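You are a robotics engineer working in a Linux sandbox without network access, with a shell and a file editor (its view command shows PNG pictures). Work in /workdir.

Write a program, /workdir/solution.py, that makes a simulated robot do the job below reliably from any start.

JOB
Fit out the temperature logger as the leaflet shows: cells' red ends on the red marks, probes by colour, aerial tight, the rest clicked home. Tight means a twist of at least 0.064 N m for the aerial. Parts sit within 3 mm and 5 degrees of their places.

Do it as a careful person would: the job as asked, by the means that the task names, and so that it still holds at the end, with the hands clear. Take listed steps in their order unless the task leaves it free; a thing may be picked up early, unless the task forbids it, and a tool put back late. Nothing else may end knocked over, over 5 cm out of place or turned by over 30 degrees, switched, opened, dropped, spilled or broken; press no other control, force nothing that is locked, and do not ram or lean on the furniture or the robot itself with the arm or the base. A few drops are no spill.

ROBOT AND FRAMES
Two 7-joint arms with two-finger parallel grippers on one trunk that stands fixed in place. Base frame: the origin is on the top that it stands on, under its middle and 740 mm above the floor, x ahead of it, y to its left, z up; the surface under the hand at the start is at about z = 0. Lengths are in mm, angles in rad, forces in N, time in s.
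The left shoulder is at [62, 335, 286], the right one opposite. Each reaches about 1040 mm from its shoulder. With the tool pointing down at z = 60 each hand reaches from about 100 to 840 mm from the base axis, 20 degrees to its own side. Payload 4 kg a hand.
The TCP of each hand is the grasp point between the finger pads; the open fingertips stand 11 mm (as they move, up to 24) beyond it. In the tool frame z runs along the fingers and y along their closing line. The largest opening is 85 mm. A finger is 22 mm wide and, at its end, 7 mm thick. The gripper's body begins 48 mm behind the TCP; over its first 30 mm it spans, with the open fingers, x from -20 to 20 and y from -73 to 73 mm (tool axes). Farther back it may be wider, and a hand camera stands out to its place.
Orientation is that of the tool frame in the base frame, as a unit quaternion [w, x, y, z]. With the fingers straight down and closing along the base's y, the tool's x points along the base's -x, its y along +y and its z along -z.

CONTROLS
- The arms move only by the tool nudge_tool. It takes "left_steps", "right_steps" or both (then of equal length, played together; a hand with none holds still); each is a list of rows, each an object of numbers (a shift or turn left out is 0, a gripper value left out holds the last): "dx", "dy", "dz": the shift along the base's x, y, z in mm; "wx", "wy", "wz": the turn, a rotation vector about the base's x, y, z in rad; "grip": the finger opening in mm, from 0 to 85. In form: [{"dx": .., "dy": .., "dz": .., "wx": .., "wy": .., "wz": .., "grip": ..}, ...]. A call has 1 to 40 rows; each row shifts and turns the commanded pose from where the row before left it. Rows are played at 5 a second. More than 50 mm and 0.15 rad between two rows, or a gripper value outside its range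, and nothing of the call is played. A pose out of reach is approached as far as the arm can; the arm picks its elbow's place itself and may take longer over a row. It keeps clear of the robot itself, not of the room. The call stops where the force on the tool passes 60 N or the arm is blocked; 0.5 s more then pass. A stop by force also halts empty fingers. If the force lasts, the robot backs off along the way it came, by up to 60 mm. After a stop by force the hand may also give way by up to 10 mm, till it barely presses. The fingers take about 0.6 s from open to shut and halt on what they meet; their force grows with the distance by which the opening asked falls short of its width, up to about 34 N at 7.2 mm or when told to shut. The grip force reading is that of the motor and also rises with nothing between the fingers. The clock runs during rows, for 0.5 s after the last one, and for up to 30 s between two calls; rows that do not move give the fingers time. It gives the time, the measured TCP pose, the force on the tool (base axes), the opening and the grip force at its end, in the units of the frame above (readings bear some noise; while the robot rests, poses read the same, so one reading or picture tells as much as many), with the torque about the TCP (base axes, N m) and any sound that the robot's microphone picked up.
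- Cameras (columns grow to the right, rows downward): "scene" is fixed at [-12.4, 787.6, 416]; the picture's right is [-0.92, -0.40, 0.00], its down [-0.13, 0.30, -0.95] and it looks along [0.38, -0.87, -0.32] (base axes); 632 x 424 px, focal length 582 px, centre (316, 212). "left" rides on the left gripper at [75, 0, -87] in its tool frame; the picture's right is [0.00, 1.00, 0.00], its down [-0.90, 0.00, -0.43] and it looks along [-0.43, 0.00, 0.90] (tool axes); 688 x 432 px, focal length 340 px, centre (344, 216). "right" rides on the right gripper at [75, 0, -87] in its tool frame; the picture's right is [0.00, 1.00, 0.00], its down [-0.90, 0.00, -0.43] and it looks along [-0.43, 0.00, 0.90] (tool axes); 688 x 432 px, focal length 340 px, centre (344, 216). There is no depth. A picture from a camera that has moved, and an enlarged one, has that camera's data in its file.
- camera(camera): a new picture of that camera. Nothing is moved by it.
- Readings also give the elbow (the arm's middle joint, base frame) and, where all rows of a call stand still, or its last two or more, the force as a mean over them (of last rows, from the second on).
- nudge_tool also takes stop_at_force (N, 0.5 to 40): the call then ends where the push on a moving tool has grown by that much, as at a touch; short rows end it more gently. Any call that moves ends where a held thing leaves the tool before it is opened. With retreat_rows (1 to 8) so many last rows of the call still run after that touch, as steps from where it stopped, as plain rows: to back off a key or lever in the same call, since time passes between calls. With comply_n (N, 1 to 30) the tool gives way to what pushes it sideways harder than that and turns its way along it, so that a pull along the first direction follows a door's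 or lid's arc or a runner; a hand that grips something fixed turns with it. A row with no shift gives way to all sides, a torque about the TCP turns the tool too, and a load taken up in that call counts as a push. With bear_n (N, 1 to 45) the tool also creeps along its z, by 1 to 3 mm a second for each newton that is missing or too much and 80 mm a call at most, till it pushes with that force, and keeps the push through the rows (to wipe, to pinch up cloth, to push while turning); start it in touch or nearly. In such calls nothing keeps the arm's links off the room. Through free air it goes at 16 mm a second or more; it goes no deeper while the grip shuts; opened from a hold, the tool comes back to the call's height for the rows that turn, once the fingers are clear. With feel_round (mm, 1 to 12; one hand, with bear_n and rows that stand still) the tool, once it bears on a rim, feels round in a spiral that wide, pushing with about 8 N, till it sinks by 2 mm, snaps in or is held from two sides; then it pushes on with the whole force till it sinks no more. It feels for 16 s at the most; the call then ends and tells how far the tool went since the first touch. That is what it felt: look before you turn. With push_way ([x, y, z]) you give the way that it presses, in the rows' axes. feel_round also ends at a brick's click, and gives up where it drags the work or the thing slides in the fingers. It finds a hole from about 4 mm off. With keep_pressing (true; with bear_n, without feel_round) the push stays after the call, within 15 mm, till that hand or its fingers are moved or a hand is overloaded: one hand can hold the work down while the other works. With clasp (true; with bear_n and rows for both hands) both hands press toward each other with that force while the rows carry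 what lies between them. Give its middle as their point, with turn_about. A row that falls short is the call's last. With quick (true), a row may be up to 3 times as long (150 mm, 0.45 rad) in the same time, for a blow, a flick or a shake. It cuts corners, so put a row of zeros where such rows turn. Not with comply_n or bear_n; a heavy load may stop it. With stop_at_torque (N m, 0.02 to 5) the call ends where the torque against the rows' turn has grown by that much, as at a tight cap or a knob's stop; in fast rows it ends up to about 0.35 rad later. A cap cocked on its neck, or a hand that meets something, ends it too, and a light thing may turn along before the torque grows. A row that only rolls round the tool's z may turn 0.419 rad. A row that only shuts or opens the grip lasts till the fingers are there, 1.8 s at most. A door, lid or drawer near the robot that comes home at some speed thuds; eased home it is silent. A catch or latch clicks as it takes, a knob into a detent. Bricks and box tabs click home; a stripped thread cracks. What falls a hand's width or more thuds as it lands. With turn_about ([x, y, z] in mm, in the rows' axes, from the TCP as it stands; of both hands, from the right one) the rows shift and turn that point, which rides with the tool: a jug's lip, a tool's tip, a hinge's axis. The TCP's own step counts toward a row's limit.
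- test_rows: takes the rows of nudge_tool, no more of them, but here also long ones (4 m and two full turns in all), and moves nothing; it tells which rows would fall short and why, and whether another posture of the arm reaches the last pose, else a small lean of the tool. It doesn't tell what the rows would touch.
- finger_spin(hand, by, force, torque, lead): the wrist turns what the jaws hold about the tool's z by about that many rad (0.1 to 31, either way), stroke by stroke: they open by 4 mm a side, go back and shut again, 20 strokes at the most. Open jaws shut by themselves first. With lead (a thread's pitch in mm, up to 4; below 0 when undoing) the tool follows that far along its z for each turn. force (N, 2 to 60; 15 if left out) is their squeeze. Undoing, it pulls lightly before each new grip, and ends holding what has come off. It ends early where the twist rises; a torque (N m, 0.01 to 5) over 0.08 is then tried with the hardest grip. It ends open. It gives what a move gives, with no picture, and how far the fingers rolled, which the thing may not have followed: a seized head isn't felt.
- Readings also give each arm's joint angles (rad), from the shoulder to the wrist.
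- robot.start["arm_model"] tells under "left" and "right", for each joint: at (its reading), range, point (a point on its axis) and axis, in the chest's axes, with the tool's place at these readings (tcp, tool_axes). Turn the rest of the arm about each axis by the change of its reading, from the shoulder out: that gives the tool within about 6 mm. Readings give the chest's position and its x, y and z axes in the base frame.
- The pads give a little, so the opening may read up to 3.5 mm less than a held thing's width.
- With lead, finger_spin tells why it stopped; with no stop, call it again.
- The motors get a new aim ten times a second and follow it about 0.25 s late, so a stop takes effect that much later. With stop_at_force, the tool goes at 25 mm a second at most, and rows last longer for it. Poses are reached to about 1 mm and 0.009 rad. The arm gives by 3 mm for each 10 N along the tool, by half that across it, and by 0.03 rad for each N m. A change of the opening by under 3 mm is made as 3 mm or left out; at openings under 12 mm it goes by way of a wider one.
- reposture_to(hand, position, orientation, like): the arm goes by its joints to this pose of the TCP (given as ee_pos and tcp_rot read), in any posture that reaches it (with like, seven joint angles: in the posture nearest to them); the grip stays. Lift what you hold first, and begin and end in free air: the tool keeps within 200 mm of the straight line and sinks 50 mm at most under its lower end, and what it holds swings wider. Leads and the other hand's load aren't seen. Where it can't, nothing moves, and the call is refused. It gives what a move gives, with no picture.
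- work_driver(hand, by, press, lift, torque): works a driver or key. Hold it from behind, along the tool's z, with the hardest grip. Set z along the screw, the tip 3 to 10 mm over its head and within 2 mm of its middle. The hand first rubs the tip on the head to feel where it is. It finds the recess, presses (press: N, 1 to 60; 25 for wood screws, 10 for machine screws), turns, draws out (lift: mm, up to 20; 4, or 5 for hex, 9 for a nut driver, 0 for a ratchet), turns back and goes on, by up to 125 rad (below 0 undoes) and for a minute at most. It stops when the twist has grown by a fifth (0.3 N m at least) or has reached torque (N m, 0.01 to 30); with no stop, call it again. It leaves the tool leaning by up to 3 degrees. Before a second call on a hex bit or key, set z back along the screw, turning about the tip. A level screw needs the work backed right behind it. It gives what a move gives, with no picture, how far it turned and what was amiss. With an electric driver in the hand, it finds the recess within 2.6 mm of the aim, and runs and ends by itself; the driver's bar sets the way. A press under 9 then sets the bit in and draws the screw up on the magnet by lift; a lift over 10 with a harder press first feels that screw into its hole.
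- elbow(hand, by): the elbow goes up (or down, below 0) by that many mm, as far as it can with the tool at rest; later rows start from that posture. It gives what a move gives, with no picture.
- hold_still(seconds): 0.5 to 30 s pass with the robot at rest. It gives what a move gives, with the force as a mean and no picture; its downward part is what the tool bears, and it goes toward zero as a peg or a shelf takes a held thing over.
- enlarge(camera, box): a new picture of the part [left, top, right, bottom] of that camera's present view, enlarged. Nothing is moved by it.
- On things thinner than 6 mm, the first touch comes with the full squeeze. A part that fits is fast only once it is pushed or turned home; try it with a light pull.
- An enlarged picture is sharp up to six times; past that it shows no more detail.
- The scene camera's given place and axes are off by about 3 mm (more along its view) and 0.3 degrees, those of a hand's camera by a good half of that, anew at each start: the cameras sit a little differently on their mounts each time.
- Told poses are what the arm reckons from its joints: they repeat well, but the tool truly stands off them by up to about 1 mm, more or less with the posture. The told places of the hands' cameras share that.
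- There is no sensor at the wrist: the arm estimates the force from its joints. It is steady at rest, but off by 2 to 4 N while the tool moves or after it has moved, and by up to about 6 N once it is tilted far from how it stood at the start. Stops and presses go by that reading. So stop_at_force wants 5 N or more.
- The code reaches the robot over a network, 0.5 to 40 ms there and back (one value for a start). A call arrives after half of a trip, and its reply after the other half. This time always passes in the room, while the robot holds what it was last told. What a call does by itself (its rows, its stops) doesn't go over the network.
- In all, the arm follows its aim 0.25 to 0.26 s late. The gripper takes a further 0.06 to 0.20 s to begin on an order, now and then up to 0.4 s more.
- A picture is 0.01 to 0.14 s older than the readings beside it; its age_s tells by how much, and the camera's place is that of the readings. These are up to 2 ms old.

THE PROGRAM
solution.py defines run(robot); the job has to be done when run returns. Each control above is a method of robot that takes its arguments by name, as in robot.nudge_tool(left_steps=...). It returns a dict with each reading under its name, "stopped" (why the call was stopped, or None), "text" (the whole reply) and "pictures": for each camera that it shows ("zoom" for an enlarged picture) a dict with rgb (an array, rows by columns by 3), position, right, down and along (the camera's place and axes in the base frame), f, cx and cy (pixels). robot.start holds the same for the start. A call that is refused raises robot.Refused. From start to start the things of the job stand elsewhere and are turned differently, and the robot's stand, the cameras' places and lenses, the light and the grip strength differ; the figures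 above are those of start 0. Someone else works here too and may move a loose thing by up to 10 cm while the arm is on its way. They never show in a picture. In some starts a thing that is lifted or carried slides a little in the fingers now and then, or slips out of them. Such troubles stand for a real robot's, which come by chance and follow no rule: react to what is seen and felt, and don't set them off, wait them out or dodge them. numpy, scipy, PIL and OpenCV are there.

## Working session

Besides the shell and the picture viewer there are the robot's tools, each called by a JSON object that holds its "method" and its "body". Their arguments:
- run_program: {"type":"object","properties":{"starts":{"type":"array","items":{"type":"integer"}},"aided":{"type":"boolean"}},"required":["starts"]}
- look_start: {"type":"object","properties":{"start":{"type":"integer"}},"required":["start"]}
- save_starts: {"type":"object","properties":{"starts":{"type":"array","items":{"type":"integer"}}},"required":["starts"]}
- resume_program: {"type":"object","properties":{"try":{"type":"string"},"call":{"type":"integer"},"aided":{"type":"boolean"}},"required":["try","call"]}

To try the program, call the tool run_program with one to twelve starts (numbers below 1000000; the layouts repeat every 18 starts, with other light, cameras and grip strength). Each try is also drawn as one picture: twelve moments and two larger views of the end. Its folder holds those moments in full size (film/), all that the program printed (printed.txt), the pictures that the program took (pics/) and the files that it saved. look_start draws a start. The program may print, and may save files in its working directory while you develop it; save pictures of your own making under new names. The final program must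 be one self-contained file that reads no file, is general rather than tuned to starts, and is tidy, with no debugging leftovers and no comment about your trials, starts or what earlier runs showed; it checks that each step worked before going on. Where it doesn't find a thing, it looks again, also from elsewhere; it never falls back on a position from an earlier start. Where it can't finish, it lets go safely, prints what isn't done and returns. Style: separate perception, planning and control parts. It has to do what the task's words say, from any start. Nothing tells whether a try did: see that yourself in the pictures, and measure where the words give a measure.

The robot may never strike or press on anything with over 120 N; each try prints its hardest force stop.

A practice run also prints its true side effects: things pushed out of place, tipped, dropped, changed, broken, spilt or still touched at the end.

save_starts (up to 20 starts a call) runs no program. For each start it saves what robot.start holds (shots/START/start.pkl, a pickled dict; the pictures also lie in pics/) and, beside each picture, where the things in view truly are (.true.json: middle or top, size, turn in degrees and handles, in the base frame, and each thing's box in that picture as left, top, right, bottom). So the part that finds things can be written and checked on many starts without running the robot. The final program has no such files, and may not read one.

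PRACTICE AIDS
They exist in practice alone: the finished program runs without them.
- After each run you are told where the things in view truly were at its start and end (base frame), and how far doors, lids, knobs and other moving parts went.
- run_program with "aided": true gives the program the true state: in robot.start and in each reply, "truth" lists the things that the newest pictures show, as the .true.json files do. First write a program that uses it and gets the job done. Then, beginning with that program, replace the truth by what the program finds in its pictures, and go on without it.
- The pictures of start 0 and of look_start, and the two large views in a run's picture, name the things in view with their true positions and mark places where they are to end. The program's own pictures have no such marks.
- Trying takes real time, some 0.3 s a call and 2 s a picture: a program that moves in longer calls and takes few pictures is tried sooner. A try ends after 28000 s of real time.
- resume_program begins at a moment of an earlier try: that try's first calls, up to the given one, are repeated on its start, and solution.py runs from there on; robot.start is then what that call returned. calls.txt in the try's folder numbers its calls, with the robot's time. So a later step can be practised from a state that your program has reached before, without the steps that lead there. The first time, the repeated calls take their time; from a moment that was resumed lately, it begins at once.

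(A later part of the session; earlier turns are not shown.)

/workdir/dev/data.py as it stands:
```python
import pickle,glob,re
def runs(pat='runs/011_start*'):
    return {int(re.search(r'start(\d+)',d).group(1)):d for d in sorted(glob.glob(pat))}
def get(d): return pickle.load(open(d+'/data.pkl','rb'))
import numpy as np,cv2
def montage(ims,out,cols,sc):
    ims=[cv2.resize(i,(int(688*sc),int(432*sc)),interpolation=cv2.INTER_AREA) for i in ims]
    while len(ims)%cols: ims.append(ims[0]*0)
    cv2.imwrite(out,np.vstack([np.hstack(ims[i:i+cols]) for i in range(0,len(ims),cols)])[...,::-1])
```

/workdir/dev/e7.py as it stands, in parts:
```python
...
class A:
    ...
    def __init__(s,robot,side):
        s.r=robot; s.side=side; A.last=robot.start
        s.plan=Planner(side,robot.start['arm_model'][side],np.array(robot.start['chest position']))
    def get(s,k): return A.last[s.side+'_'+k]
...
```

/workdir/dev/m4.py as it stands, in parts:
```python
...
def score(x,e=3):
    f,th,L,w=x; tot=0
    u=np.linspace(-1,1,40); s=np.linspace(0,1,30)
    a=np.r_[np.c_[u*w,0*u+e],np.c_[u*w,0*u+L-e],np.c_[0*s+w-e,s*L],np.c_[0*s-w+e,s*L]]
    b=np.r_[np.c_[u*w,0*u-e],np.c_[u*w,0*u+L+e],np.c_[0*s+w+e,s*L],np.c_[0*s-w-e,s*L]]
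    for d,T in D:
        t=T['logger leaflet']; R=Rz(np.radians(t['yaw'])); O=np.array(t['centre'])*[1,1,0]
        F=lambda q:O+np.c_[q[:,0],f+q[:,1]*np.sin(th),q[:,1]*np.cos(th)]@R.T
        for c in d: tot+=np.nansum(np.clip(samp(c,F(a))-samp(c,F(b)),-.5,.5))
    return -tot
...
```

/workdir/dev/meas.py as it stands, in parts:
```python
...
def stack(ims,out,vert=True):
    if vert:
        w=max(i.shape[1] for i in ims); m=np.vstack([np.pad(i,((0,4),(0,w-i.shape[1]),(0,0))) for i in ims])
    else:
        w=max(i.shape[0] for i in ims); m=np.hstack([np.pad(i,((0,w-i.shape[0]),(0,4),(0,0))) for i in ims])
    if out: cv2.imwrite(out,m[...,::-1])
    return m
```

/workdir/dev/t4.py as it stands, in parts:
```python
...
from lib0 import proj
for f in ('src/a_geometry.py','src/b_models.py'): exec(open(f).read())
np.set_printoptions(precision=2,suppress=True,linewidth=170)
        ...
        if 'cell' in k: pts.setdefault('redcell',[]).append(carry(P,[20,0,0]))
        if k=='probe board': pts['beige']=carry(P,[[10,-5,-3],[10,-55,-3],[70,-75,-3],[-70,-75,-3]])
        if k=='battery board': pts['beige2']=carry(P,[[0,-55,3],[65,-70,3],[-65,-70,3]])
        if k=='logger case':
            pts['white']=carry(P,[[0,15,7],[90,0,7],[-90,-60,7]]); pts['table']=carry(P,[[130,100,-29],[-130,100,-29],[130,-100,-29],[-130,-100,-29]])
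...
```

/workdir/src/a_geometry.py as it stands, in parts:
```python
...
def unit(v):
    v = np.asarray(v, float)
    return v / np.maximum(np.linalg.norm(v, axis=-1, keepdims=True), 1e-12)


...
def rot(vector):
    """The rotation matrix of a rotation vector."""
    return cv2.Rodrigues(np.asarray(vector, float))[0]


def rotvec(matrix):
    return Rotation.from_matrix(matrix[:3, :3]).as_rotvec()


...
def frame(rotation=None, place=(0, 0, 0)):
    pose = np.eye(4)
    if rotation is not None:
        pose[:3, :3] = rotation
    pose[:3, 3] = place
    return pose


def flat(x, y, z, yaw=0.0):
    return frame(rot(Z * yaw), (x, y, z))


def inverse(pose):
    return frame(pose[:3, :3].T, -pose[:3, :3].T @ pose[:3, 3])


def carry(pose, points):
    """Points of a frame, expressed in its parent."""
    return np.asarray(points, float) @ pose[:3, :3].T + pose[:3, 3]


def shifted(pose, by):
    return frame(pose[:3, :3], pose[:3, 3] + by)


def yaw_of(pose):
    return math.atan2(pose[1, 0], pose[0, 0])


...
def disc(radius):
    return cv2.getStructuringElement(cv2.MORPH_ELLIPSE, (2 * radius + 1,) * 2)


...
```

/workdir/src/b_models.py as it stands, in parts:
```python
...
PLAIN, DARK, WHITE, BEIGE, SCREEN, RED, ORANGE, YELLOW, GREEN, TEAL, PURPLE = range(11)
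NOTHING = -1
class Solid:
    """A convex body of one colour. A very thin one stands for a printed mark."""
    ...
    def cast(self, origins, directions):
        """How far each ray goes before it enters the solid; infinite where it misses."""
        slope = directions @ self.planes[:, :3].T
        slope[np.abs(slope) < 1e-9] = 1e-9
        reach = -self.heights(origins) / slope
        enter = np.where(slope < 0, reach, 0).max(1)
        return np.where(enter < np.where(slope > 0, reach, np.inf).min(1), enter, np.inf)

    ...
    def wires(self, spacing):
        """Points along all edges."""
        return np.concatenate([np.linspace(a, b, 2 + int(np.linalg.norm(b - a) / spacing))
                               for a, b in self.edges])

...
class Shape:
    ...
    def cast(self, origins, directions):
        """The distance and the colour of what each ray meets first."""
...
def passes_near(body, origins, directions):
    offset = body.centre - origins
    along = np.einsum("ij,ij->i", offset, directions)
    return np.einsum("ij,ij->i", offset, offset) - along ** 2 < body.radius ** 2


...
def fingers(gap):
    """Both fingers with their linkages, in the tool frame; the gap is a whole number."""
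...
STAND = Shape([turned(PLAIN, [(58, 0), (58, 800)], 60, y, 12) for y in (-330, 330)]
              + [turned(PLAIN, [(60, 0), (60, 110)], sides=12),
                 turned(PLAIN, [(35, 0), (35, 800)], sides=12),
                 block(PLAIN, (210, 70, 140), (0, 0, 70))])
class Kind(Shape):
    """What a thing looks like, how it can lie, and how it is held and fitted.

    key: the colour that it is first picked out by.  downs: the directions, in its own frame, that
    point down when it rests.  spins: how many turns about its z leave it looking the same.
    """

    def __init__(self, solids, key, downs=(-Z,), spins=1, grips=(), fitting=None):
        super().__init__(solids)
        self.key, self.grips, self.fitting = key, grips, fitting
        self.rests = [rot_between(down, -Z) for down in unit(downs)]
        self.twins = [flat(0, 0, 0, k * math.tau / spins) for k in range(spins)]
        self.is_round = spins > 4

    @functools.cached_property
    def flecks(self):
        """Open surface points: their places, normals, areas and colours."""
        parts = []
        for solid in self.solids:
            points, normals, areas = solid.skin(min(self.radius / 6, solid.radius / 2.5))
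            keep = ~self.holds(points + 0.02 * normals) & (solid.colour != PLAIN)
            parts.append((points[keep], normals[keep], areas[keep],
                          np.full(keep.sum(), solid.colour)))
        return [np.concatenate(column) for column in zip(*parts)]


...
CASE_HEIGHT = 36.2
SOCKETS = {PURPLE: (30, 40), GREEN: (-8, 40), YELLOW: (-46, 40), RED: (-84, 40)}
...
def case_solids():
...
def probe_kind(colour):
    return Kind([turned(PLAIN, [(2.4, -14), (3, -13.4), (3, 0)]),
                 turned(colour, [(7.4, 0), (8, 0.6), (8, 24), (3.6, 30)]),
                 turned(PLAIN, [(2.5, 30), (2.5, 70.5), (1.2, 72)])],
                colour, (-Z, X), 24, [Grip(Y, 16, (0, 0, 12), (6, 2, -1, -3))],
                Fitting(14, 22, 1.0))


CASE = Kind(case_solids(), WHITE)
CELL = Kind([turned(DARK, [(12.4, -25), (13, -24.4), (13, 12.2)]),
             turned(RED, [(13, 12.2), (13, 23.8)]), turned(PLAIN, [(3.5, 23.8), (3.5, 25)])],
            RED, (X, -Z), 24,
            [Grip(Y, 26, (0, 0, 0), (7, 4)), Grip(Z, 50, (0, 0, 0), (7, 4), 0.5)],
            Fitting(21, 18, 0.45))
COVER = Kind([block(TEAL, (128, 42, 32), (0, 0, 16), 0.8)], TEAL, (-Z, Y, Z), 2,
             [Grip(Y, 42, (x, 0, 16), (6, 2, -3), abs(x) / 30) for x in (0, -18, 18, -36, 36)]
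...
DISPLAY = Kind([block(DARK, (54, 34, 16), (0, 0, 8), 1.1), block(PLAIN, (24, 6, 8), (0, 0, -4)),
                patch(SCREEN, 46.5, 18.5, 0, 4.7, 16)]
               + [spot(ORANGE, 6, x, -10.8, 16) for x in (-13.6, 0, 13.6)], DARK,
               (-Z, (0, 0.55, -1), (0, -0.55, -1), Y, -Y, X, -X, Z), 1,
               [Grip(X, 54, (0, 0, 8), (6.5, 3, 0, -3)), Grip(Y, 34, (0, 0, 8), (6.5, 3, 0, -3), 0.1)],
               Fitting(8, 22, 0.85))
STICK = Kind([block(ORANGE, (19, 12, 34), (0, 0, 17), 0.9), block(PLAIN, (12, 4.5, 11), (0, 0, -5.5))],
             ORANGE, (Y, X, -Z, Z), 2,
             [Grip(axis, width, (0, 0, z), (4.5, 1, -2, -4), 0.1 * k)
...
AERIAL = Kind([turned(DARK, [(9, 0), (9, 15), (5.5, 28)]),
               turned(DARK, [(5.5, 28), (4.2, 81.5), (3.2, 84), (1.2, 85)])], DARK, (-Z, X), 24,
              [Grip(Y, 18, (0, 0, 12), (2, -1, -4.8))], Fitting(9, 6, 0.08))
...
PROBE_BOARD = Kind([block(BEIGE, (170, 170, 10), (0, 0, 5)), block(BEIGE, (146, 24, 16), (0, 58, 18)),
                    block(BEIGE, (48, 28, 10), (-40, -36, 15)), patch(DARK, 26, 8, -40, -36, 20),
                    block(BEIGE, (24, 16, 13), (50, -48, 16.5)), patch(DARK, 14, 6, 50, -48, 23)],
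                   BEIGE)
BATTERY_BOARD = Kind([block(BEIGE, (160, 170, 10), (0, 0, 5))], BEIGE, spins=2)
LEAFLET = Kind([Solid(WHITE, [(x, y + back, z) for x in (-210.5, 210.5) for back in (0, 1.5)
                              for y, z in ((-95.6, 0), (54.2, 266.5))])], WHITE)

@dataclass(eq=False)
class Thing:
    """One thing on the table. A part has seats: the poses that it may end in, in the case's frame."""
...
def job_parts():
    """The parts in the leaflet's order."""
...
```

```bash
cd /workdir; python - <<'E'
s=open('src/b_models.py').read()
s=s.replace('''    key: the colour that it is first picked out by.  downs: the directions, in its own frame, that
    point down when it rests.  spins: how many turns about its z leave it looking the same.
    """

    def __init__(self, solids, key, downs=(-Z,), spins=1, grips=(), fitting=None):
        super().__init__(solids)
        self.key, self.grips, self.fitting = key, grips, fitting
''','''    keys: the colours that it is first picked out by.  downs: the directions, in its own frame,
    that point down when it rests.  spins: how many turns about its z leave it looking the same.
    level: the height of its frame, for a thing that always stands flat on the table.
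    """

    def __init__(self, solids, keys, downs=(-Z,), spins=1, grips=(), fitting=None, level=None):
        super().__init__(solids)
        self.keys, self.grips, self.fitting, self.level = keys, grips, fitting, level
''')
s=s.replace("colour, (-Z, X), 24,","[colour], (-Z, X), 24,").replace("Kind(case_solids(), WHITE)","Kind(case_solids(), list(SOCKETS), level=CASE_HEIGHT)")
s=s.replace("            RED, (X, -Z), 24,","            [RED], (X, -Z), 24,").replace("0.8)], TEAL, (","0.8)], [TEAL], (").replace("(-13.6, 0, 13.6)], DARK,","(-13.6, 0, 13.6)], [DARK, SCREEN],")
s=s.replace("             ORANGE, (Y,","             [ORANGE], (Y,").replace("85)])], DARK, (","85)])], [DARK], (").replace("                   BEIGE)","                   [BEIGE], level=0)").replace("(0, 0, 5))], BEIGE, spins=2)","(0, 0, 5))], [BEIGE], spins=2, level=0)")
i=s.index("LEAFLET = "); j=s.index("@dataclass(eq=False)")
s=s[:i]+'''LEAFLET = Kind([leaflet_piece(PLAIN, (-210, 210), (0, 305), 0)]
               + [leaflet_piece(WHITE, (x, x + 6), (0, 305), 0.1) for x in (-210, 204)]
               + [leaflet_piece(WHITE, (-204, 204), (s, s + 6), 0.1) for s in (0, 299)], [], level=0)


'''+s[j:]
s=s.replace('''CASE = Kind(''','''def leaflet_piece(colour, across, up, lift):
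    """A rectangle on the leaflet, which leans back from its front edge."""
    return Solid(colour, [(x, -95.6 + 0.49 * s - lift + back, 0.872 * s)
                          for x in across for s in up for back in (0, 0.05)])


CASE = Kind(''')
open('src/b_models.py','w').write(s)
E
cat > src/c_perception.py <<'E'


# =====================================================================================
# Perception
# =====================================================================================

HUES = {RED: (357, 9, 14), ORANGE: (19, 8, 13), YELLOW: (42, 10, 15), GREEN: (138, 22, 32),
        TEAL: (189, 12, 20), PURPLE: (276, 22, 34)}


def ramp(value, zero_at, one_at):
    return np.clip((value - zero_at) / (one_at - zero_at), 0, 1)


def likeness(pixels):
    """How well pixels fit each colour, from 0 to 1. The fourth channel is the light round about."""
    red, green, blue, around = np.moveaxis(pixels, -1, 0)
    hue, saturation, value = cv2.split(cv2.cvtColor(pixels[..., :3].copy(), cv2.COLOR_RGB2HSV))
    vivid = ramp(saturation * value / (value + 15), 0.33, 0.52)
    warmth = (red - blue) / (red + blue + 20) - 0.125 * np.log((value + 1) / 130)
    greenness = (green - 0.7 * red - 0.3 * blue) / (value + 20)
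    relative = (value + 10) / (around + 10)
    like = np.empty((11, *value.shape), np.float32)
    for colour, (middle, inner, outer) in HUES.items():
        like[colour] = vivid * ramp(np.abs((hue - middle + 180) % 360 - 180), outer, inner)
    dark = np.maximum(ramp(value, 45, 25), ramp(relative, 0.75, 0.5) * ramp(value, 115, 75))
    like[DARK] = dark * (1 - like[RED:].max(0))
    like[WHITE] = ramp(relative, 0.85, 1.15) * (1 - vivid)
    like[SCREEN] = ramp(greenness, 0.02, 0.06) * (1 - vivid) * (1 - dark)
    like[BEIGE] = ramp(warmth, 0.03, 0.09) * (1 - vivid) * (1 - like[SCREEN]) * (1 - dark)
    like[PLAIN] = 0.7 - 0.4 * vivid
    return like


class Camera:
    """What has been learnt about one hand's camera: its colour cast and its error of mounting."""

    def __init__(self):
        self.cast = np.ones(3, np.float32)
        self.error = np.eye(4)

    def balance(self, views):
        """Takes the middle colour of the table top for grey."""
        pixels = np.concatenate([view.rgb[:270:4, 120:560:4].reshape(-1, 3) for view in views])
        pixels = pixels[(pixels.mean(1) > 60) & (pixels.max(1) < 235)].astype(np.float32)
        if len(pixels):
            self.cast = np.median(pixels / pixels.mean(1, keepdims=True), axis=0)


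class View:
    """One picture of a hand's camera, with the place of the camera and of the fingers."""

    def __init__(self, picture, camera, tool, gap):
        self.rgb, self.camera, self.focal = picture["rgb"], camera, picture["f"]
        self.centre = np.array([picture["cx"], picture["cy"]]) - 0.5
        self.told = frame(np.transpose([picture[k] for k in ("right", "down", "along")]),
                          picture["position"])
        self.fingers = Thing("fingers", fingers(round(gap)), tool)

    @property
    def pose(self):
        return self.told @ self.camera.error

    def project(self, points):
        pose = self.pose
        local = (points - pose[:3, 3]) @ pose[:3, :3]
        return self.centre + self.focal * local[..., :2] / np.maximum(local[..., 2:], 1)

    def contains(self, places, margin=0):
        return np.all((places > margin) & (places < np.array(self.rgb.shape[1::-1]) - 1 - margin), -1)

    def scale(self, points):
        """Pixels to the millimetre at the points."""
        return self.focal / np.maximum((points - self.pose[:3, 3]) @ self.pose[:3, 2], 1)

    @functools.cached_property
    def pixels(self):
        colours = cv2.GaussianBlur(self.rgb / self.camera.cast, (0, 0), 0.6)
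        small = cv2.resize(colours.max(2), None, fx=1 / 8, fy=1 / 8, interpolation=cv2.INTER_AREA)
        around = cv2.GaussianBlur(small, (0, 0), 25 * self.focal / max(self.told[2, 3], 150) / 8)
        return np.dstack([colours, cv2.resize(around, self.rgb.shape[1::-1])])

    @functools.cached_property
    def colours(self):
        half = cv2.resize(self.pixels, None, fx=0.5, fy=0.5, interpolation=cv2.INTER_AREA)
        return (2 * likeness(half) - 1).astype(np.float16)

    def shadow(self, solids, pose):
        """The part of the half-size picture that the solids cover."""
        mask = np.zeros(self.colours.shape[1:], np.uint8)
        for solid in solids:
            points = carry(pose, solid.corners if solid.radius < 100 else solid.wires(40))
            points = points[self.scale(points) < self.focal / 15]
            if len(points) > 2:
                corners = (self.project(points) / 2).round().astype(np.int32)
                cv2.fillConvexPoly(mask, cv2.convexHull(corners), 1)
        return cv2.dilate(mask, disc(2)) > 0

    def evidence(self, colours, others):
        """For each colour, a half-size map from -1 to 1 that leaves out what others account for."""
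        maps = np.zeros(self.colours.shape, np.float32)
        unseen = self.shadow(self.fingers.kind.solids, self.fingers.pose)
        for thing in others:
            if thing.kind in (LEAFLET, STAND):
                unseen |= self.shadow(thing.kind.solids, thing.pose)
        for colour in colours:
            maps[colour] = np.where(unseen, 0, self.colours[colour])
            for thing in others:
                alike = [solid for solid in thing.kind.solids if solid.colour == colour]
                if alike:
                    taken = self.shadow(alike, thing.pose)
                    maps[colour][taken] = np.minimum(maps[colour][taken], -0.2)
        maps[:, [0, -1]] = maps[:, :, [0, -1]] = 0
        return maps


class Search:
    """A rough search for one kind of thing, by where its colours show in several views."""

    def __init__(self, kind, views, others, in_hand=False):
        self.kind, self.views, self.in_hand = kind, views, in_hand
        self.maps = [view.evidence(set(kind.flecks[3]), others) for view in views]
        self.random = np.random.default_rng(0)

    @staticmethod
    def _read(view, maps, colours, points):
        places = (view.project(points) / 2 + 0.25).astype(np.int32)
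        return maps[colours, np.clip(places[..., 1], 0, maps.shape[1] - 1),
                    np.clip(places[..., 0], 0, maps.shape[2] - 1)]

    def score(self, poses):
        """The area over which each pose agrees with the pictures, less that where it doesn't."""
        if len(poses) > 400:
            return np.concatenate([self.score(poses[i:i + 400]) for i in range(0, len(poses), 400)])
        points, normals, areas, colours = self.kind.flecks
        turned_back = poses[:, :3, :3].transpose(0, 2, 1)
        places = points @ turned_back + poses[:, None, :3, 3]
        total = np.zeros(len(poses))
        for view, maps in zip(self.views, self.maps):
            eyes = (turned_back @ (view.pose[:3, 3] - poses[:, :3, 3])[..., None])[..., 0]
            facing = np.maximum(unit(eyes - self.kind.centre) @ normals.T, 0)
            total += (facing * self._read(view, maps, colours, places)) @ areas
        lowest = (poses[:, 2, :3] @ self.kind.corners.T).min(1) + poses[:, 2, 3]
        return total - np.abs(total) * ramp(lowest, -3, -15)

    def peaks(self, colour, low, high):
        """The places between two corners where most views show the colour."""
        size = max(math.sqrt(self.kind.flecks[2][self.kind.flecks[3] == colour].sum()) / 10, 3)
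        step = max(size, (high - low)[:2].max() / 220)
        grid = np.stack(np.meshgrid(*(np.arange(a, b, d) for a, b, d in zip(
            low, high, (step, step, max(2 * step, 9)))), indexing="ij"), -1)
        votes = sum(self._read(view, maps, colour, grid) for view, maps in zip(self.views, self.maps))
        votes = cv2.GaussianBlur(votes, (0, 0), 1.2 * size / step).reshape(votes.shape)
        best = votes.max(2)
        rows, columns = np.nonzero((best >= cv2.dilate(best, disc(3))) & (best > 0))
        order = np.argsort(-best[rows, columns])[:10 if colour == DARK else 4]
        return [grid[i, j, votes[i, j].argmax()] for i, j in zip(rows[order], columns[order])]

    def guesses(self, low, high):
        """Every way of lying that puts a key colour on one of its peaks."""
        points, normals, areas, colours = self.kind.flecks
        poses = []
        count = 24 if self.kind.level is None else 72
        for key in self.kind.keys:
            peaks = self.peaks(key, low, high)
            for rest in self.kind.rests:
                weights = areas * (colours == key) * np.maximum(normals @ rest[2] + 0.3, 0)
                if weights.sum() > 0:
                    anchor = weights @ points / weights.sum()
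                    spun = self.kind.is_round and abs(rest[2, 2]) > 0.9
                    for yaw in np.arange(1 if spun else count) * math.tau / count:
                        rotation = rot(Z * yaw) @ rest
                        poses += [frame(rotation, peak - rotation @ anchor) for peak in peaks]
        return poses

    def climb(self, pose, spread):
        """Improves a pose by trying small random changes of it."""
        freedom = np.array([1, 1, 1, 1, 1, 1] if self.kind.level is None else [1, 1, 0, 0, 0, 1])
        sizes = freedom * np.repeat([1, 1.5 / self.kind.radius], 3)
        for width in np.geomspace(spread, 1, 7):
            changes = self.random.normal(size=(48, 6)) * sizes * width
            changes[0] = 0
            best = changes[np.argsort(-self.score(changed(pose, changes, self.kind.centre)))[:6]]
            pose = changed(pose, best.mean(0, keepdims=True), self.kind.centre)[0]
        return pose

    def distinct(self, poses, count):
        """The best of the poses, no two of them alike."""
        poses = np.array(poses)
        chosen = []
        for pose in poses[np.argsort(-self.score(poses))[:40 * count]]:
            if all(mismatch(self.kind, pose, other) > 0.4 * self.kind.radius for other in chosen):
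                chosen.append(pose)
                if len(chosen) == count:
                    break
        return chosen

    def best(self, guesses, count):
        if not guesses:
            return []
        if self.kind.level is not None:
            guesses = [shifted(pose, Z * (self.kind.level - pose[2, 3])) for pose in guesses]
        spread = max(3, self.kind.radius / 12)
        return self.distinct([self.climb(pose, spread) for pose in self.distinct(guesses, 2 * count)],
                             count)


def changed(pose, changes, pivot):
    """The pose after each change: a shift, and a turn about a point of its own frame."""
    poses = np.tile(np.eye(4), (len(changes), 1, 1))
    poses[:, :3, :3] = Rotation.from_rotvec(changes[:, 3:]).as_matrix() @ pose[:3, :3]
    poses[:, :3, 3] = carry(pose, pivot) + changes[:, :3] - poses[:, :3, :3] @ pivot
    return poses


def mismatch(kind, a, b):
    """About how far the points of a thing lie apart in two poses, its symmetry allowed for."""
    relative = inverse(a) @ b
    cosine = relative[2, 2] if kind.is_round else max(
        (np.trace(relative @ twin) - 2) / 2 for twin in kind.twins)
    return (np.linalg.norm(carry(relative, kind.centre) - kind.centre)
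            + 0.7 * kind.radius * math.acos(min(max(cosine, -1), 1)))


def first_met(things, eye, points):
    """The distance and colour of what lies first on the lines from the eye through the points."""
    directions = unit(points - eye)
    reach, colour = np.full(len(points), np.inf), np.full(len(points), NOTHING)
    for thing in things:
        hit, met = thing.kind.cast(carry(inverse(thing.pose), eye), directions @ thing.pose[:3, :3])
        colour = np.where(hit < reach, met, colour)
        reach = np.minimum(hit, reach)
    return reach, colour


class Outline:
    """The edges that a thing in a given pose should show in a view."""

    def __init__(self, kind, pose, view, others):
        eye = view.pose[:3, 3]
        spacing = max(min(kind.radius / 22, 3), 2 / view.scale(carry(pose, kind.centre)))
        pieces = []
        for solid in kind.solids:
            points, edges = solid.outline(carry(inverse(pose), eye), spacing)
            points, centre = carry(pose, points), carry(pose, solid.centre)
            outward = unit(np.cross(edges @ pose[:3, :3].T, points - eye))
            outward *= np.sign(np.einsum("ij,ij->i", outward, points - centre))[:, None]
            pieces.append((points, outward, np.full(len(points), solid.colour)))
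        points, outward, inside = (np.concatenate(column) for column in zip(*pieces))
        framed = view.contains(view.project(points), 4)
        points, outward, inside = points[framed], outward[framed], inside[framed]
        probes = np.concatenate([points - 0.3 * outward, points + 0.6 * outward])
        own, own_colour = (v.reshape(2, -1) for v in first_met([Thing("", kind, pose)], eye, probes))
        met, colour = (v.reshape(2, -1) for v in first_met([view.fingers, *others], eye, probes))
        reach = np.linalg.norm(points - eye, axis=1)
        outside = np.where(own[1] < met[1] + 2, own_colour[1],
                           np.where(colour[1] == inside, inside, NOTHING))
        keep = ((own_colour[0] == inside) & (own[0] > reach - 5) & (met.min(0) > reach - 4)
                & (outside != inside))
        self.view, self.spacing = view, spacing
        self.points, self.outward = points[keep], outward[keep]
        self.inside, self.outside = inside[keep], outside[keep]

    def match(self, reach):
        """How far outward, within the reach, the best edge lies from each point, and how good it is."""
        if not len(self.points):
            return np.zeros(0), np.zeros(0)
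        view, index = self.view, np.arange(len(self.points))
        places = view.project(self.points)
        along = unit(view.project(self.points + np.cross(
            self.outward, unit(self.points - view.pose[:3, 3]))) - places)
        across = along[:, ::-1] * (1, -1)
        scale = np.einsum("ij,ij->i", view.project(self.points + self.outward) - places, across)
        across, scale = across * np.sign(scale)[:, None], np.maximum(np.abs(scale), 1e-3)
        half = math.ceil(reach * np.median(scale)) + 1
        steps = np.arange(-half - 3, half + 4)
        lines = (places[:, None] + steps[:, None] * across[:, None]).astype(np.float32)
        profile = sum(cv2.remap(view.pixels, lines + (side * along[:, None]).astype(np.float32), None,
                                cv2.INTER_LINEAR, borderMode=cv2.BORDER_REPLICATE)
                      for side in (-1.5, 0, 1.5)) / 3
        slope = np.linalg.norm(profile[:, 4:-2, :3] - profile[:, 2:-4, :3], axis=2)
        contrast = slope / (profile[:, 3:-3, :3].mean(2) + 25)
        like = likeness(profile)
        inner = like[self.inside, index]
        outer = np.where((self.outside > PLAIN)[:, None], like[self.outside, index],
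                         np.where((self.inside == PLAIN)[:, None], 1, 1 - inner))
        quality = (contrast / (contrast + 0.15) * (0.1 + 0.9 * inner[:, :-6])
                   * (0.3 + 0.7 * outer[:, 6:]))
        padded = np.pad(slope, ((0, 0), (1, 1)), constant_values=1e6)
        quality *= (slope >= padded[:, :-2]) & (slope > padded[:, 2:])
        best = (quality / (1 + (steps[3:-3] / half) ** 2)).argmax(1)
        before, at, after = (padded[index, best + k] for k in range(3))
        fine = np.clip((after - before) / np.maximum(4 * at - 2 * before - 2 * after, 1e-6), -0.5, 0.5)
        return (steps[3:-3][best] + fine) / scale, quality[index, best]


def support(kind, pose, views, others):
    """How well the edges in the views bear out a pose, from 0 to 1, and how much edge is in sight."""
    total = length = 0.0
    for view in views:
        outline = Outline(kind, pose, view, others)
        tolerance = 0.5 + 1 / view.scale(carry(pose, kind.centre))
        offsets, quality = outline.match(1.5 * tolerance)
        total += outline.spacing * (quality / (1 + (offsets / tolerance) ** 4)).sum()
        length += outline.spacing * len(offsets)
    return total / max(length, kind.radius), length


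def leeway(shifts, turns, axes=None):
    """The stiffness with which a fit is held to its first guess, from how far off that may be."""
    axes = np.kron(np.eye(2), np.eye(3) if axes is None else axes[:3, :3])
    return axes @ np.diag(np.concatenate([shifts, turns]) ** -2.0) @ axes.T


LOOSE = leeway((10, 10, 10), (0.3, 0.3, 0.3))
LEVEL = leeway((10, 10, 0.3), (0.001, 0.001, 0.1))
MOUNTING = leeway((1.5, 1.5, 2), (0.003, 0.003, 0.003))


def refine(kind, guess, views, others, stiffness, reaches=(4, 2, 1), camera=None):
    """Fits a pose to the edges in the views. With a camera, its error of mounting is fitted too.

    Each view may also shift a little, since the arm knows its own place only so well.
    """
    pose, size = guess, 12 + 3 * len(views)
    for reach in reaches:
        pivot = carry(pose, kind.centre)
        rows, offsets, weights, noises = [], [], [], []
        for number, view in enumerate(views):
            outline = Outline(kind, pose, view, others)
            offset, quality = outline.match(reach)
            row = np.zeros((len(offset), size))
            row[:, :3], row[:, 3:6] = outline.outward, np.cross(outline.points - pivot, outline.outward)
            if view.camera is camera:
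                lever = np.cross(outline.points - view.pose[:3, 3], outline.outward)
                row[:, 6:12] = -np.hstack([outline.outward @ view.pose[:3, :3], lever @ view.pose[:3, :3]])
            row[:, 12 + 3 * number:15 + 3 * number] = outline.outward
            rows.append(row), offsets.append(offset), weights.append(quality ** 2)
            noises.append(0.2 + 0.4 / view.scale(outline.points))
        rows, offsets, weights, noises = map(np.concatenate, (rows, offsets, weights, noises))
        prior, drift = np.eye(size) / 0.3 ** 2, np.zeros(size)
        prior[:6, :6], prior[6:12, 6:12] = stiffness, MOUNTING
        drift[:6] = *(pivot - carry(guess, kind.centre)), *rotvec(pose @ inverse(guess))
        if camera:
            drift[6:12] = *camera.error[:3, 3], *rotvec(camera.error)
        step = np.zeros(size)
        for width in np.geomspace(reach, reach / 8, 5):
            spread = np.maximum(width, noises)
            weighted = rows.T * weights / (1 + ((rows @ step - offsets) / spread) ** 2) ** 2 / noises ** 2
            step = np.linalg.solve(weighted @ rows + prior, weighted @ offsets - prior @ drift)
        pose = changed(pose, step[None, :6], kind.centre)[0]
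        if camera:
            camera.error = camera.error @ frame(rot(step[9:12]), step[6:9])
    return pose


def locate(kind, views, others, low, high, hints=()):
    """The poses of a kind of thing that the views bear out best, each with its support."""
    search = Search(kind, views, others)
    found = []
    for pose in search.best(search.guesses(low, high) + list(hints), 5):
        pose = refine(kind, pose, views, others, LOOSE if kind.level is None else LEVEL)
        found.append((support(kind, pose, views, others)[0], search.score(pose[None])[0], pose))
    return found
E
cat > dev/common.py <<'E'
import sys,time; sys.path.insert(0,'dev')
from data import *
for f in ('src/a_geometry.py','src/b_models.py','src/c_perception.py','src/d_planning.py','dev/am.py'): exec(compile(open(f).read(),f,'exec'))
np.set_printoptions(precision=2,suppress=True,linewidth=170)
def views_of(data):
    cams={'left':Camera(),'right':Camera()}; V=[]
    for p in data:
        v=View(p,cams[p['hand']],p['tool'],p['gap']); v.tag=p['tag']; v.hand=p['hand']; V.append(v)
    for h,c in cams.items(): c.balance([v for v in V if v.hand==h and v.tag=='survey'])
    return V,cams
def draw(view,things,others=(),gamma=0.7,k=1):
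    im=(255*(view.rgb/255.)**gamma).astype(np.uint8); im=cv2.resize(im,None,fx=k,fy=k)
    for t in things:
        if t.pose is None: continue
        o=Outline(t.kind,t.pose,view,[x for x in others if x is not t and x.pose is not None]); off,q=o.match(1.5)
        for uv,a,b in zip(view.project(o.points),off,q):
            c=(0,255,0) if b>0.25 and abs(a)<0.6 else (255,255,0) if b>0.1 and abs(a)<1 else (255,0,255)
            cv2.circle(im,tuple((((uv+0.5)*k-0.5)*16).round().astype(int)),16,c,-1,cv2.LINE_AA,4)
    return im
E
cat > dev/t5.py <<'E'
exec(open('dev/common.py').read())
LOW,HIGH=np.array([40,-600,5.]),np.array([660,660,65.])
for s,d in runs().items():
    if len(sys.argv)>1 and str(s) not in sys.argv[1:]: continue
    data,T=get(d); V,cams=views_of(data); S=[v for v in V if v.tag=='survey']
    known=[Thing('stand',STAND,np.eye(4))]
    print('---',s)
    L=[Thing('logger leaflet',LEAFLET),Thing('logger case',CASE),Thing('probe board',PROBE_BOARD),Thing('battery board',BATTERY_BOARD)]+job_parts()
    L=[x for x in L if x.kind not in(DISPLAY,AERIAL)]+[x for x in L if x.kind in(DISPLAY,AERIAL)]
    for th in L:
        t=time.time()
        hints=[flat(x,y,0,a) for x in range(420,720,12) for y in range(-300,400,50) for a in np.radians(np.arange(-120,-59,4))] if th.kind is LEAFLET else []
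        f=locate(th.kind,S,known,LOW,HIGH,hints)
        if not f: print(th.name,'NONE'); continue
        f.sort(key=lambda x:-x[0]*max(x[1],0)**.5); th.pose=f[0][2]; known.append(th)
        c=[v for k,v in T.items() if th.name.split()[-1].replace('case','logger case') in k and (th.name in k or not(th.name.endswith(('probe','board'))))]
        e=min((th.middle-v['centre'] for v in c),key=np.linalg.norm)
        print(th.name.ljust(15),'%.1fs'%(time.time()-t),e.round(1),'yaw',round(math.degrees(yaw_of(th.pose))),c[0]['yaw'],' '.join('%.2f/%d/%d'%(a,b,mismatch(th.kind,p,th.pose)) for a,b,p in f[:4]))
    montage([draw(v,known[1:],known) for v in S],f'view/s{s}.png',2,1)
E
python dev/t5.py 18 21
```

```text
--- 18
logger leaflet  1.6s [-17.8   1.8   0.9] yaw -94 -94.0 0.41/12834/0 0.23/7301/137 0.09/12825/144 0.06/10608/274
logger case     2.5s [ 3.2 -0.1 -0.6] yaw -100 -100.0 0.45/96285/0 0.07/29988/80 0.09/9619/373 0.07/10323/309
probe board     0.9s [ 0.6  0.1 -0.4] yaw -6 -96.0 0.45/54275/0 0.25/37861/158 0.22/50434/287 0.17/40864/160
battery board   0.3s [ 1.2 -0.7 -2.3] yaw 86 -93.0 0.47/26607/0 0.16/22378/133 0.06/15652/79
first cell      0.6s [ 2.9 -1.4 -8.8] yaw -79 163.0 0.54/2276/0 0.50/2200/3 0.43/2199/265 0.22/-52/29
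second cell     0.6s [ 2.8 -1.1  0.8] yaw -99 163.0 0.43/1814/0 0.39/1622/9 0.18/-526/414 0.20/-875/395
cover           0.5s [ 2.5 -0.  -1.6] yaw -118 -118.0 0.69/19176/0 0.68/19174/151 0.63/18087/65 0.63/17857/90
memory stick    0.5s [8.3 9.7 2.5] yaw -110 150.0 0.56/2032/0 0.51/2338/55 0.49/2024/50 0.44/2293/27
purple probe    0.5s [2.4 0.1 0.8] yaw -11 -96.0 0.44/455/0 0.32/407/70 0.28/142/64 0.24/140/56
green probe     0.5s [2.1 0.1 0.7] yaw -6 -96.0 0.54/341/0 0.26/440/65 0.31/175/75 0.24/166/72
yellow probe    0.3s [ 1.1 -0.1  0.8] yaw -6 -96.0 0.48/811/0 0.28/727/66 0.26/685/70 0.24/476/62
red probe       0.3s [ 1.6 -1.1  1.2] yaw -10 -96.0 0.48/465/0 0.32/666/69 0.31/459/76 0.23/258/67
display         0.7s [398.8 -98.   51.4] yaw 101 24.0 0.12/3491/0 0.12/3535/76 0.11/3610/24 0.11/3596/69
aerial          0.5s [ 95.7 335.9 -41.3] yaw -86 -96.0 0.48/3224/0 0.43/3314/67 0.44/2899/106 0.40/3332/157
--- 21
logger leaflet  1.0s [ -0.8 123.2   0.2] yaw -97 -97.0 0.22/9298/0 0.17/8621/242 0.14/7534/395 0.08/9950/141
logger case     2.0s [ 0.3 -3.3 -0.6] yaw 100 100.0 0.40/91932/0 0.07/37978/87 0.08/26486/221 0.06/26950/143
probe board     0.6s [-0.4 -3.  -0.1] yaw 12 -78.0 0.38/52816/0 0.27/55721/136 0.26/54886/280 0.26/48800/147
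battery board   0.4s [-4.4 -6.5 -2.3] yaw 168 -102.0 0.24/3172/0 0.07/3436/502 0.06/-685/111 0.08/-584/560
first cell      0.4s [ 2.2 -1.8 -9.2] yaw 71 -12.0 0.53/2236/0 0.42/2468/107 0.21/692/544 0.18/-783/594
second cell     0.5s [  0.1  -5.3 -11.7] yaw -96 -12.0 0.42/2468/0 0.27/1921/13 0.20/426/463 0.21/218/453
cover           0.3s [ 3.   0.5 -4.2] yaw 78 -102.0 0.68/18672/0 0.09/0/172 0.08/0/107 0.16/0/176
memory stick    0.3s [ 1.8 -2.6  0.2] yaw -99 80.0 0.49/1931/0 0.48/1611/62 0.46/1768/24 0.43/1768/63
purple probe    0.3s [-0.1 -3.   1.3] yaw -4 -78.0 0.34/-159/0 0.23/-289/76 0.23/-125/69 0.26/-264/65
green probe     0.3s [ 1.5 -2.9  1.9] yaw -9 -78.0 0.58/494/0 0.25/414/72 0.33/234/62 0.16/189/68
yellow probe    0.5s [ 1.3 -3.4  4.7] yaw -10 -78.0 0.40/449/0 0.25/150/67 0.26/91/64 0.21/-38/76
red probe       0.4s [-0.9 -4.  -0.1] yaw -21 -78.0 0.38/99/0 0.21/311/63 0.20/11/53 0.33/-58/63
display         1.1s [387.4 -82.5  53.4] yaw 150 16.0 0.10/3393/0 0.10/3229/76 0.10/3279/38 0.09/3397/79
aerial          0.7s [-13.1 372.  -47.7] yaw 0 -78.0 0.43/4161/0 0.41/4255/69 0.41/3875/171 0.42/3333/103
```

View /workdir/view/s21.png

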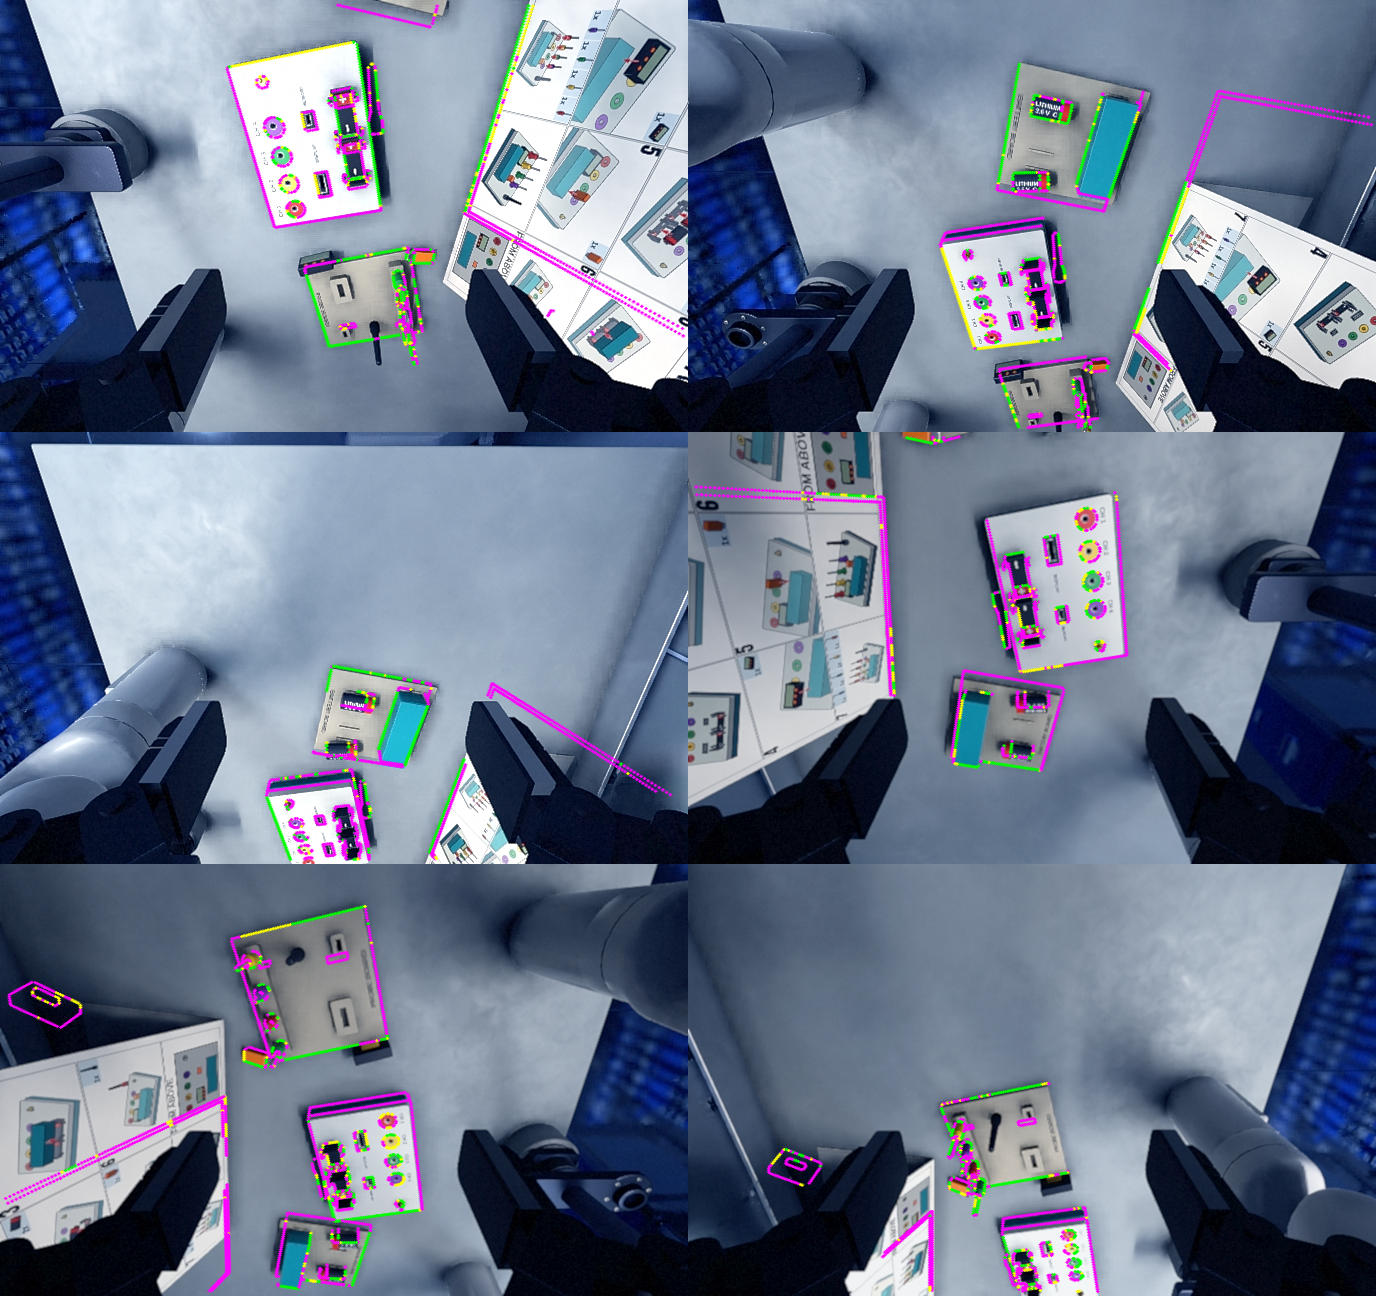

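```bash
cd /workdir; cat > dev/t6.py <<'E'
exec(open('dev/common.py').read())
LOW,HIGH=np.array([40,-600,5.]),np.array([660,660,65.])
for s,d in runs().items():
    if len(sys.argv)>1 and str(s) not in sys.argv[1:]: continue
    data,T=get(d); V,cams=views_of(data); S=[v for v in V if v.tag=='survey']
    t=T['logger case']; P=flat(*t['centre'][:2],CASE_HEIGHT,math.radians(t['yaw'])); ims=[]
    for h in ('left','right'):
        C=[v for v in V if v.tag=='case' and v.hand==h]; t0=time.time()
        Q=refine(CASE,P,C,[],LEVEL,(5,3,2,1,1),cams[h]); e=cams[h].error
        per=[]
        for v in C+[v for v in S if v.hand==h]:
            q=refine(CASE,Q,[v],[],leeway((3,3,.01),(1e-4,1e-4,.02)),(3,1.5,1)); per.append((q-Q)[:2,3])
        print(s,h,'%.1fs'%(time.time()-t0),(Q-P)[:3,3],'%.2f'%math.degrees(yaw_of(Q@inverse(P))),'cam',e[:3,3],rotvec(e)*1000,'sup %.2f'%support(CASE,Q,C,[])[0],'\n    ',*np.round(per,1))
        ims+=[draw(v,[Thing('c',CASE,Q)]) for v in C[:2]]
    montage(ims,f'view/c{s}.png',2,1)
E
python dev/t6.py
```

```text
18 left 0.9s [ 2.24  0.16 -0.05] -0.28 cam [-1.44 -0.54 -2.76] [-3.06 -0.44  1.28] sup 0.55 
     [-0.1 -0.1] [ 0.1 -0. ] [-0.   0.4] [ 0.1 -0.9] [-0.  -1.4] [-0.1 -3.1] [-1.  -5.3]
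18 right 0.8s [ 2.42 -0.33  0.03] -0.21 cam [-0.79 -1.38  0.49] [-2.47  2.37 -1.35] sup 0.54 
     [0.3 0.1] [-0.3  0. ] [-0.1 -0.2] [0.1 0.1] [-0.5 -0.2] [-0.7  0.7] [-0.3  1.5]
19 left 0.8s [-0.63  1.76  0.05] -0.08 cam [-0.33 -1.07  1.45] [-3.68 -3.43  0.65] sup 0.55 
     [-0.6  0.1] [ 0.3 -0.2] [-0.2 -0. ] [-0.4 -1.2] [-0.9  0.2] [ 0.5 -1.3] [ 0.1 -3.6]
19 right 0.8s [-0.59  1.51  0.03] -0.29 cam [-0.93 -0.82  0.95] [-1.92  0.87 -1.9 ] sup 0.53 
     [0.  0.1] [-0. -0.] [-0.2 -0.1] [ 0.1 -0.1] [-0.4  1.3] [-0.2  2.9] [-0.8  4.4]
20 left 0.7s [ 0.56 -1.65 -0.01] 0.21 cam [-0.42 -1.   -1.19] [-1.58  4.5  -1.33] sup 0.52 
     [ 0.  -0.1] [-0.   0.1] [-0.  -0.3] [-0.   0.3] [ 0.4 -0.6] [-0.2 -1.4] [-1.  -2.1]
20 right 0.6s [-0.14 -1.45 -0.08] 0.30 cam [ 0.52 -0.08 -3.72] [-1.64  2.   -1.54] sup 0.50 
     [0.4 0.1] [-0.7 -0. ] [ 0.5 -0.3] [-0.3  0.4] [-1.1  2.7] [-0.3  2.9] [1.9 2. ]
21 left 0.8s [-0.85 -1.09  0.04] 0.21 cam [-0.18  0.04  1.82] [ 1.51 -1.17 -2.8 ] sup 0.56 
     [-0.5 -0. ] [ 0.1 -0.2] [-0.3  1.5] [ 0.1 -0.2] [-0.6  0.3] [-0.5 -1.5] [-0.7 -2.5]
21 right 0.6s [-0.28 -1.47  0.  ] 0.19 cam [ 1.32 -0.2   0.12] [-5.33  1.91  5.09] sup 0.49 
     [0.4 0.2] [-0.3 -0.2] [ 0.2 -0.4] [-0.3  0.4] [0.4 0.3] [-0.4  2.4] [-0.8  4.2]
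22 left 0.9s [-0.73 -1.79 -0.1 ] 0.08 cam [ 1.02  1.44 -3.52] [-2.84  1.21 -1.4 ] sup 0.49 
     [-0.5  0. ] [1.2 0.2] [-0.1  0.5] [ 0.1 -0.5] [-0.3 -0.3] [-0.6 -2. ] [ 1.  -4.8]
22 right 0.8s [-0.01 -1.84 -0.04] 0.09 cam [ 0.16  0.03 -1.93] [-0.03 -2.31 -0.86] sup 0.54 
     [-0.2  0. ] [ 0.1 -0. ] [-0.   0.1] [ 0.  -0.1] [-0.3  0.3] [-0.3  0.8] [-0.4  0.4]
23 left 0.6s [-2.01 -1.32 -0.05] 0.32 cam [ 1.66  1.87 -0.7 ] [ 5.12 -4.94  0.17] sup 0.55 
     [-1.1 -0.5] [0.1 0.4] [0.  0.4] [-0.1 -0.6] [-0.6  1.3] [-1.   0.4] [-1.1  0.8]
23 right 0.5s [-1.89 -1.13 -0.12] 0.33 cam [-0.16  0.99 -5.05] [-7.95  2.63  2.18] sup 0.52 
     [0.3 0.1] [-0.2 -0.1] [ 0.1 -0.3] [-0.1  0.3] [-0.2  1.1] [-0.2  3.7] [0.6 1.5]
24 left 0.7s [0.82 0.34 0.  ] -0.38 cam [-0.85 -1.04 -0.71] [-5.75  1.44  2.17] sup 0.52 
     [-0.2 -0.2] [0.2 0.2] [-0.1  0.3] [-0.  -0.4] [ 0.1 -0.4] [ 0.2 -2.8] [ 0.2 -5.9]
24 right 0.5s [1.29 0.56 0.  ] -0.37 cam [ 0.   -2.66 -2.28] [-3.46 -3.09 -1.77] sup 0.56 
     [0.3 0.1] [-0.3  0. ] [ 0.1 -0.1] [-0.1  0.1] [0.3 1.9] [-0.4  3.2] [-0.4 -1.3]
25 left 0.6s [-1.75  1.11  0.08] 0.24 cam [-1.29 -0.12  3.63] [-4.25  0.44 -0.64] sup 0.52 
     [-0.1  0. ] [ 0.2 -0. ] [-0.   0.2] [-0.1 -0.1] [ 0.4 -0.2] [ 0.2 -1.6] [-0.4 -3.3]
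25 right 0.6s [-2.24  0.86  0.02] 0.36 cam [-0.35 -1.61 -0.35] [-5.84  1.39 -0.03] sup 0.53 
     [ 0.  -0.1] [-0.3  0.2] [ 0.1 -0.1] [-0.   0.1] [-0.5  0.9] [-1.   2.6] [-0.3  5.7]
26 left 0.5s [ 1.03 -0.83  0.  ] -0.03 cam [ 0.21 -0.26 -0.04] [-3.81 -0.17  3.06] sup 0.49 
     [-0. -0.] [1.1 0.1] [-0.3  0.6] [ 0.3 -0.6] [-0.1 -0.5] [ 0.2 -0.7] [-0.1 -0.9]
26 right 0.5s [-0.24  0.54 -0.01] 0.10 cam [-0.21 -0.12 -0.32] [-2.45 -0.74  0.86] sup 0.53 
     [0.1 0. ] [-0.1 -0. ] [ 0.2 -0.4] [-0.1  0.3] [0.  2.1] [1.4 4.1] [ 2.8 -0.3]
```

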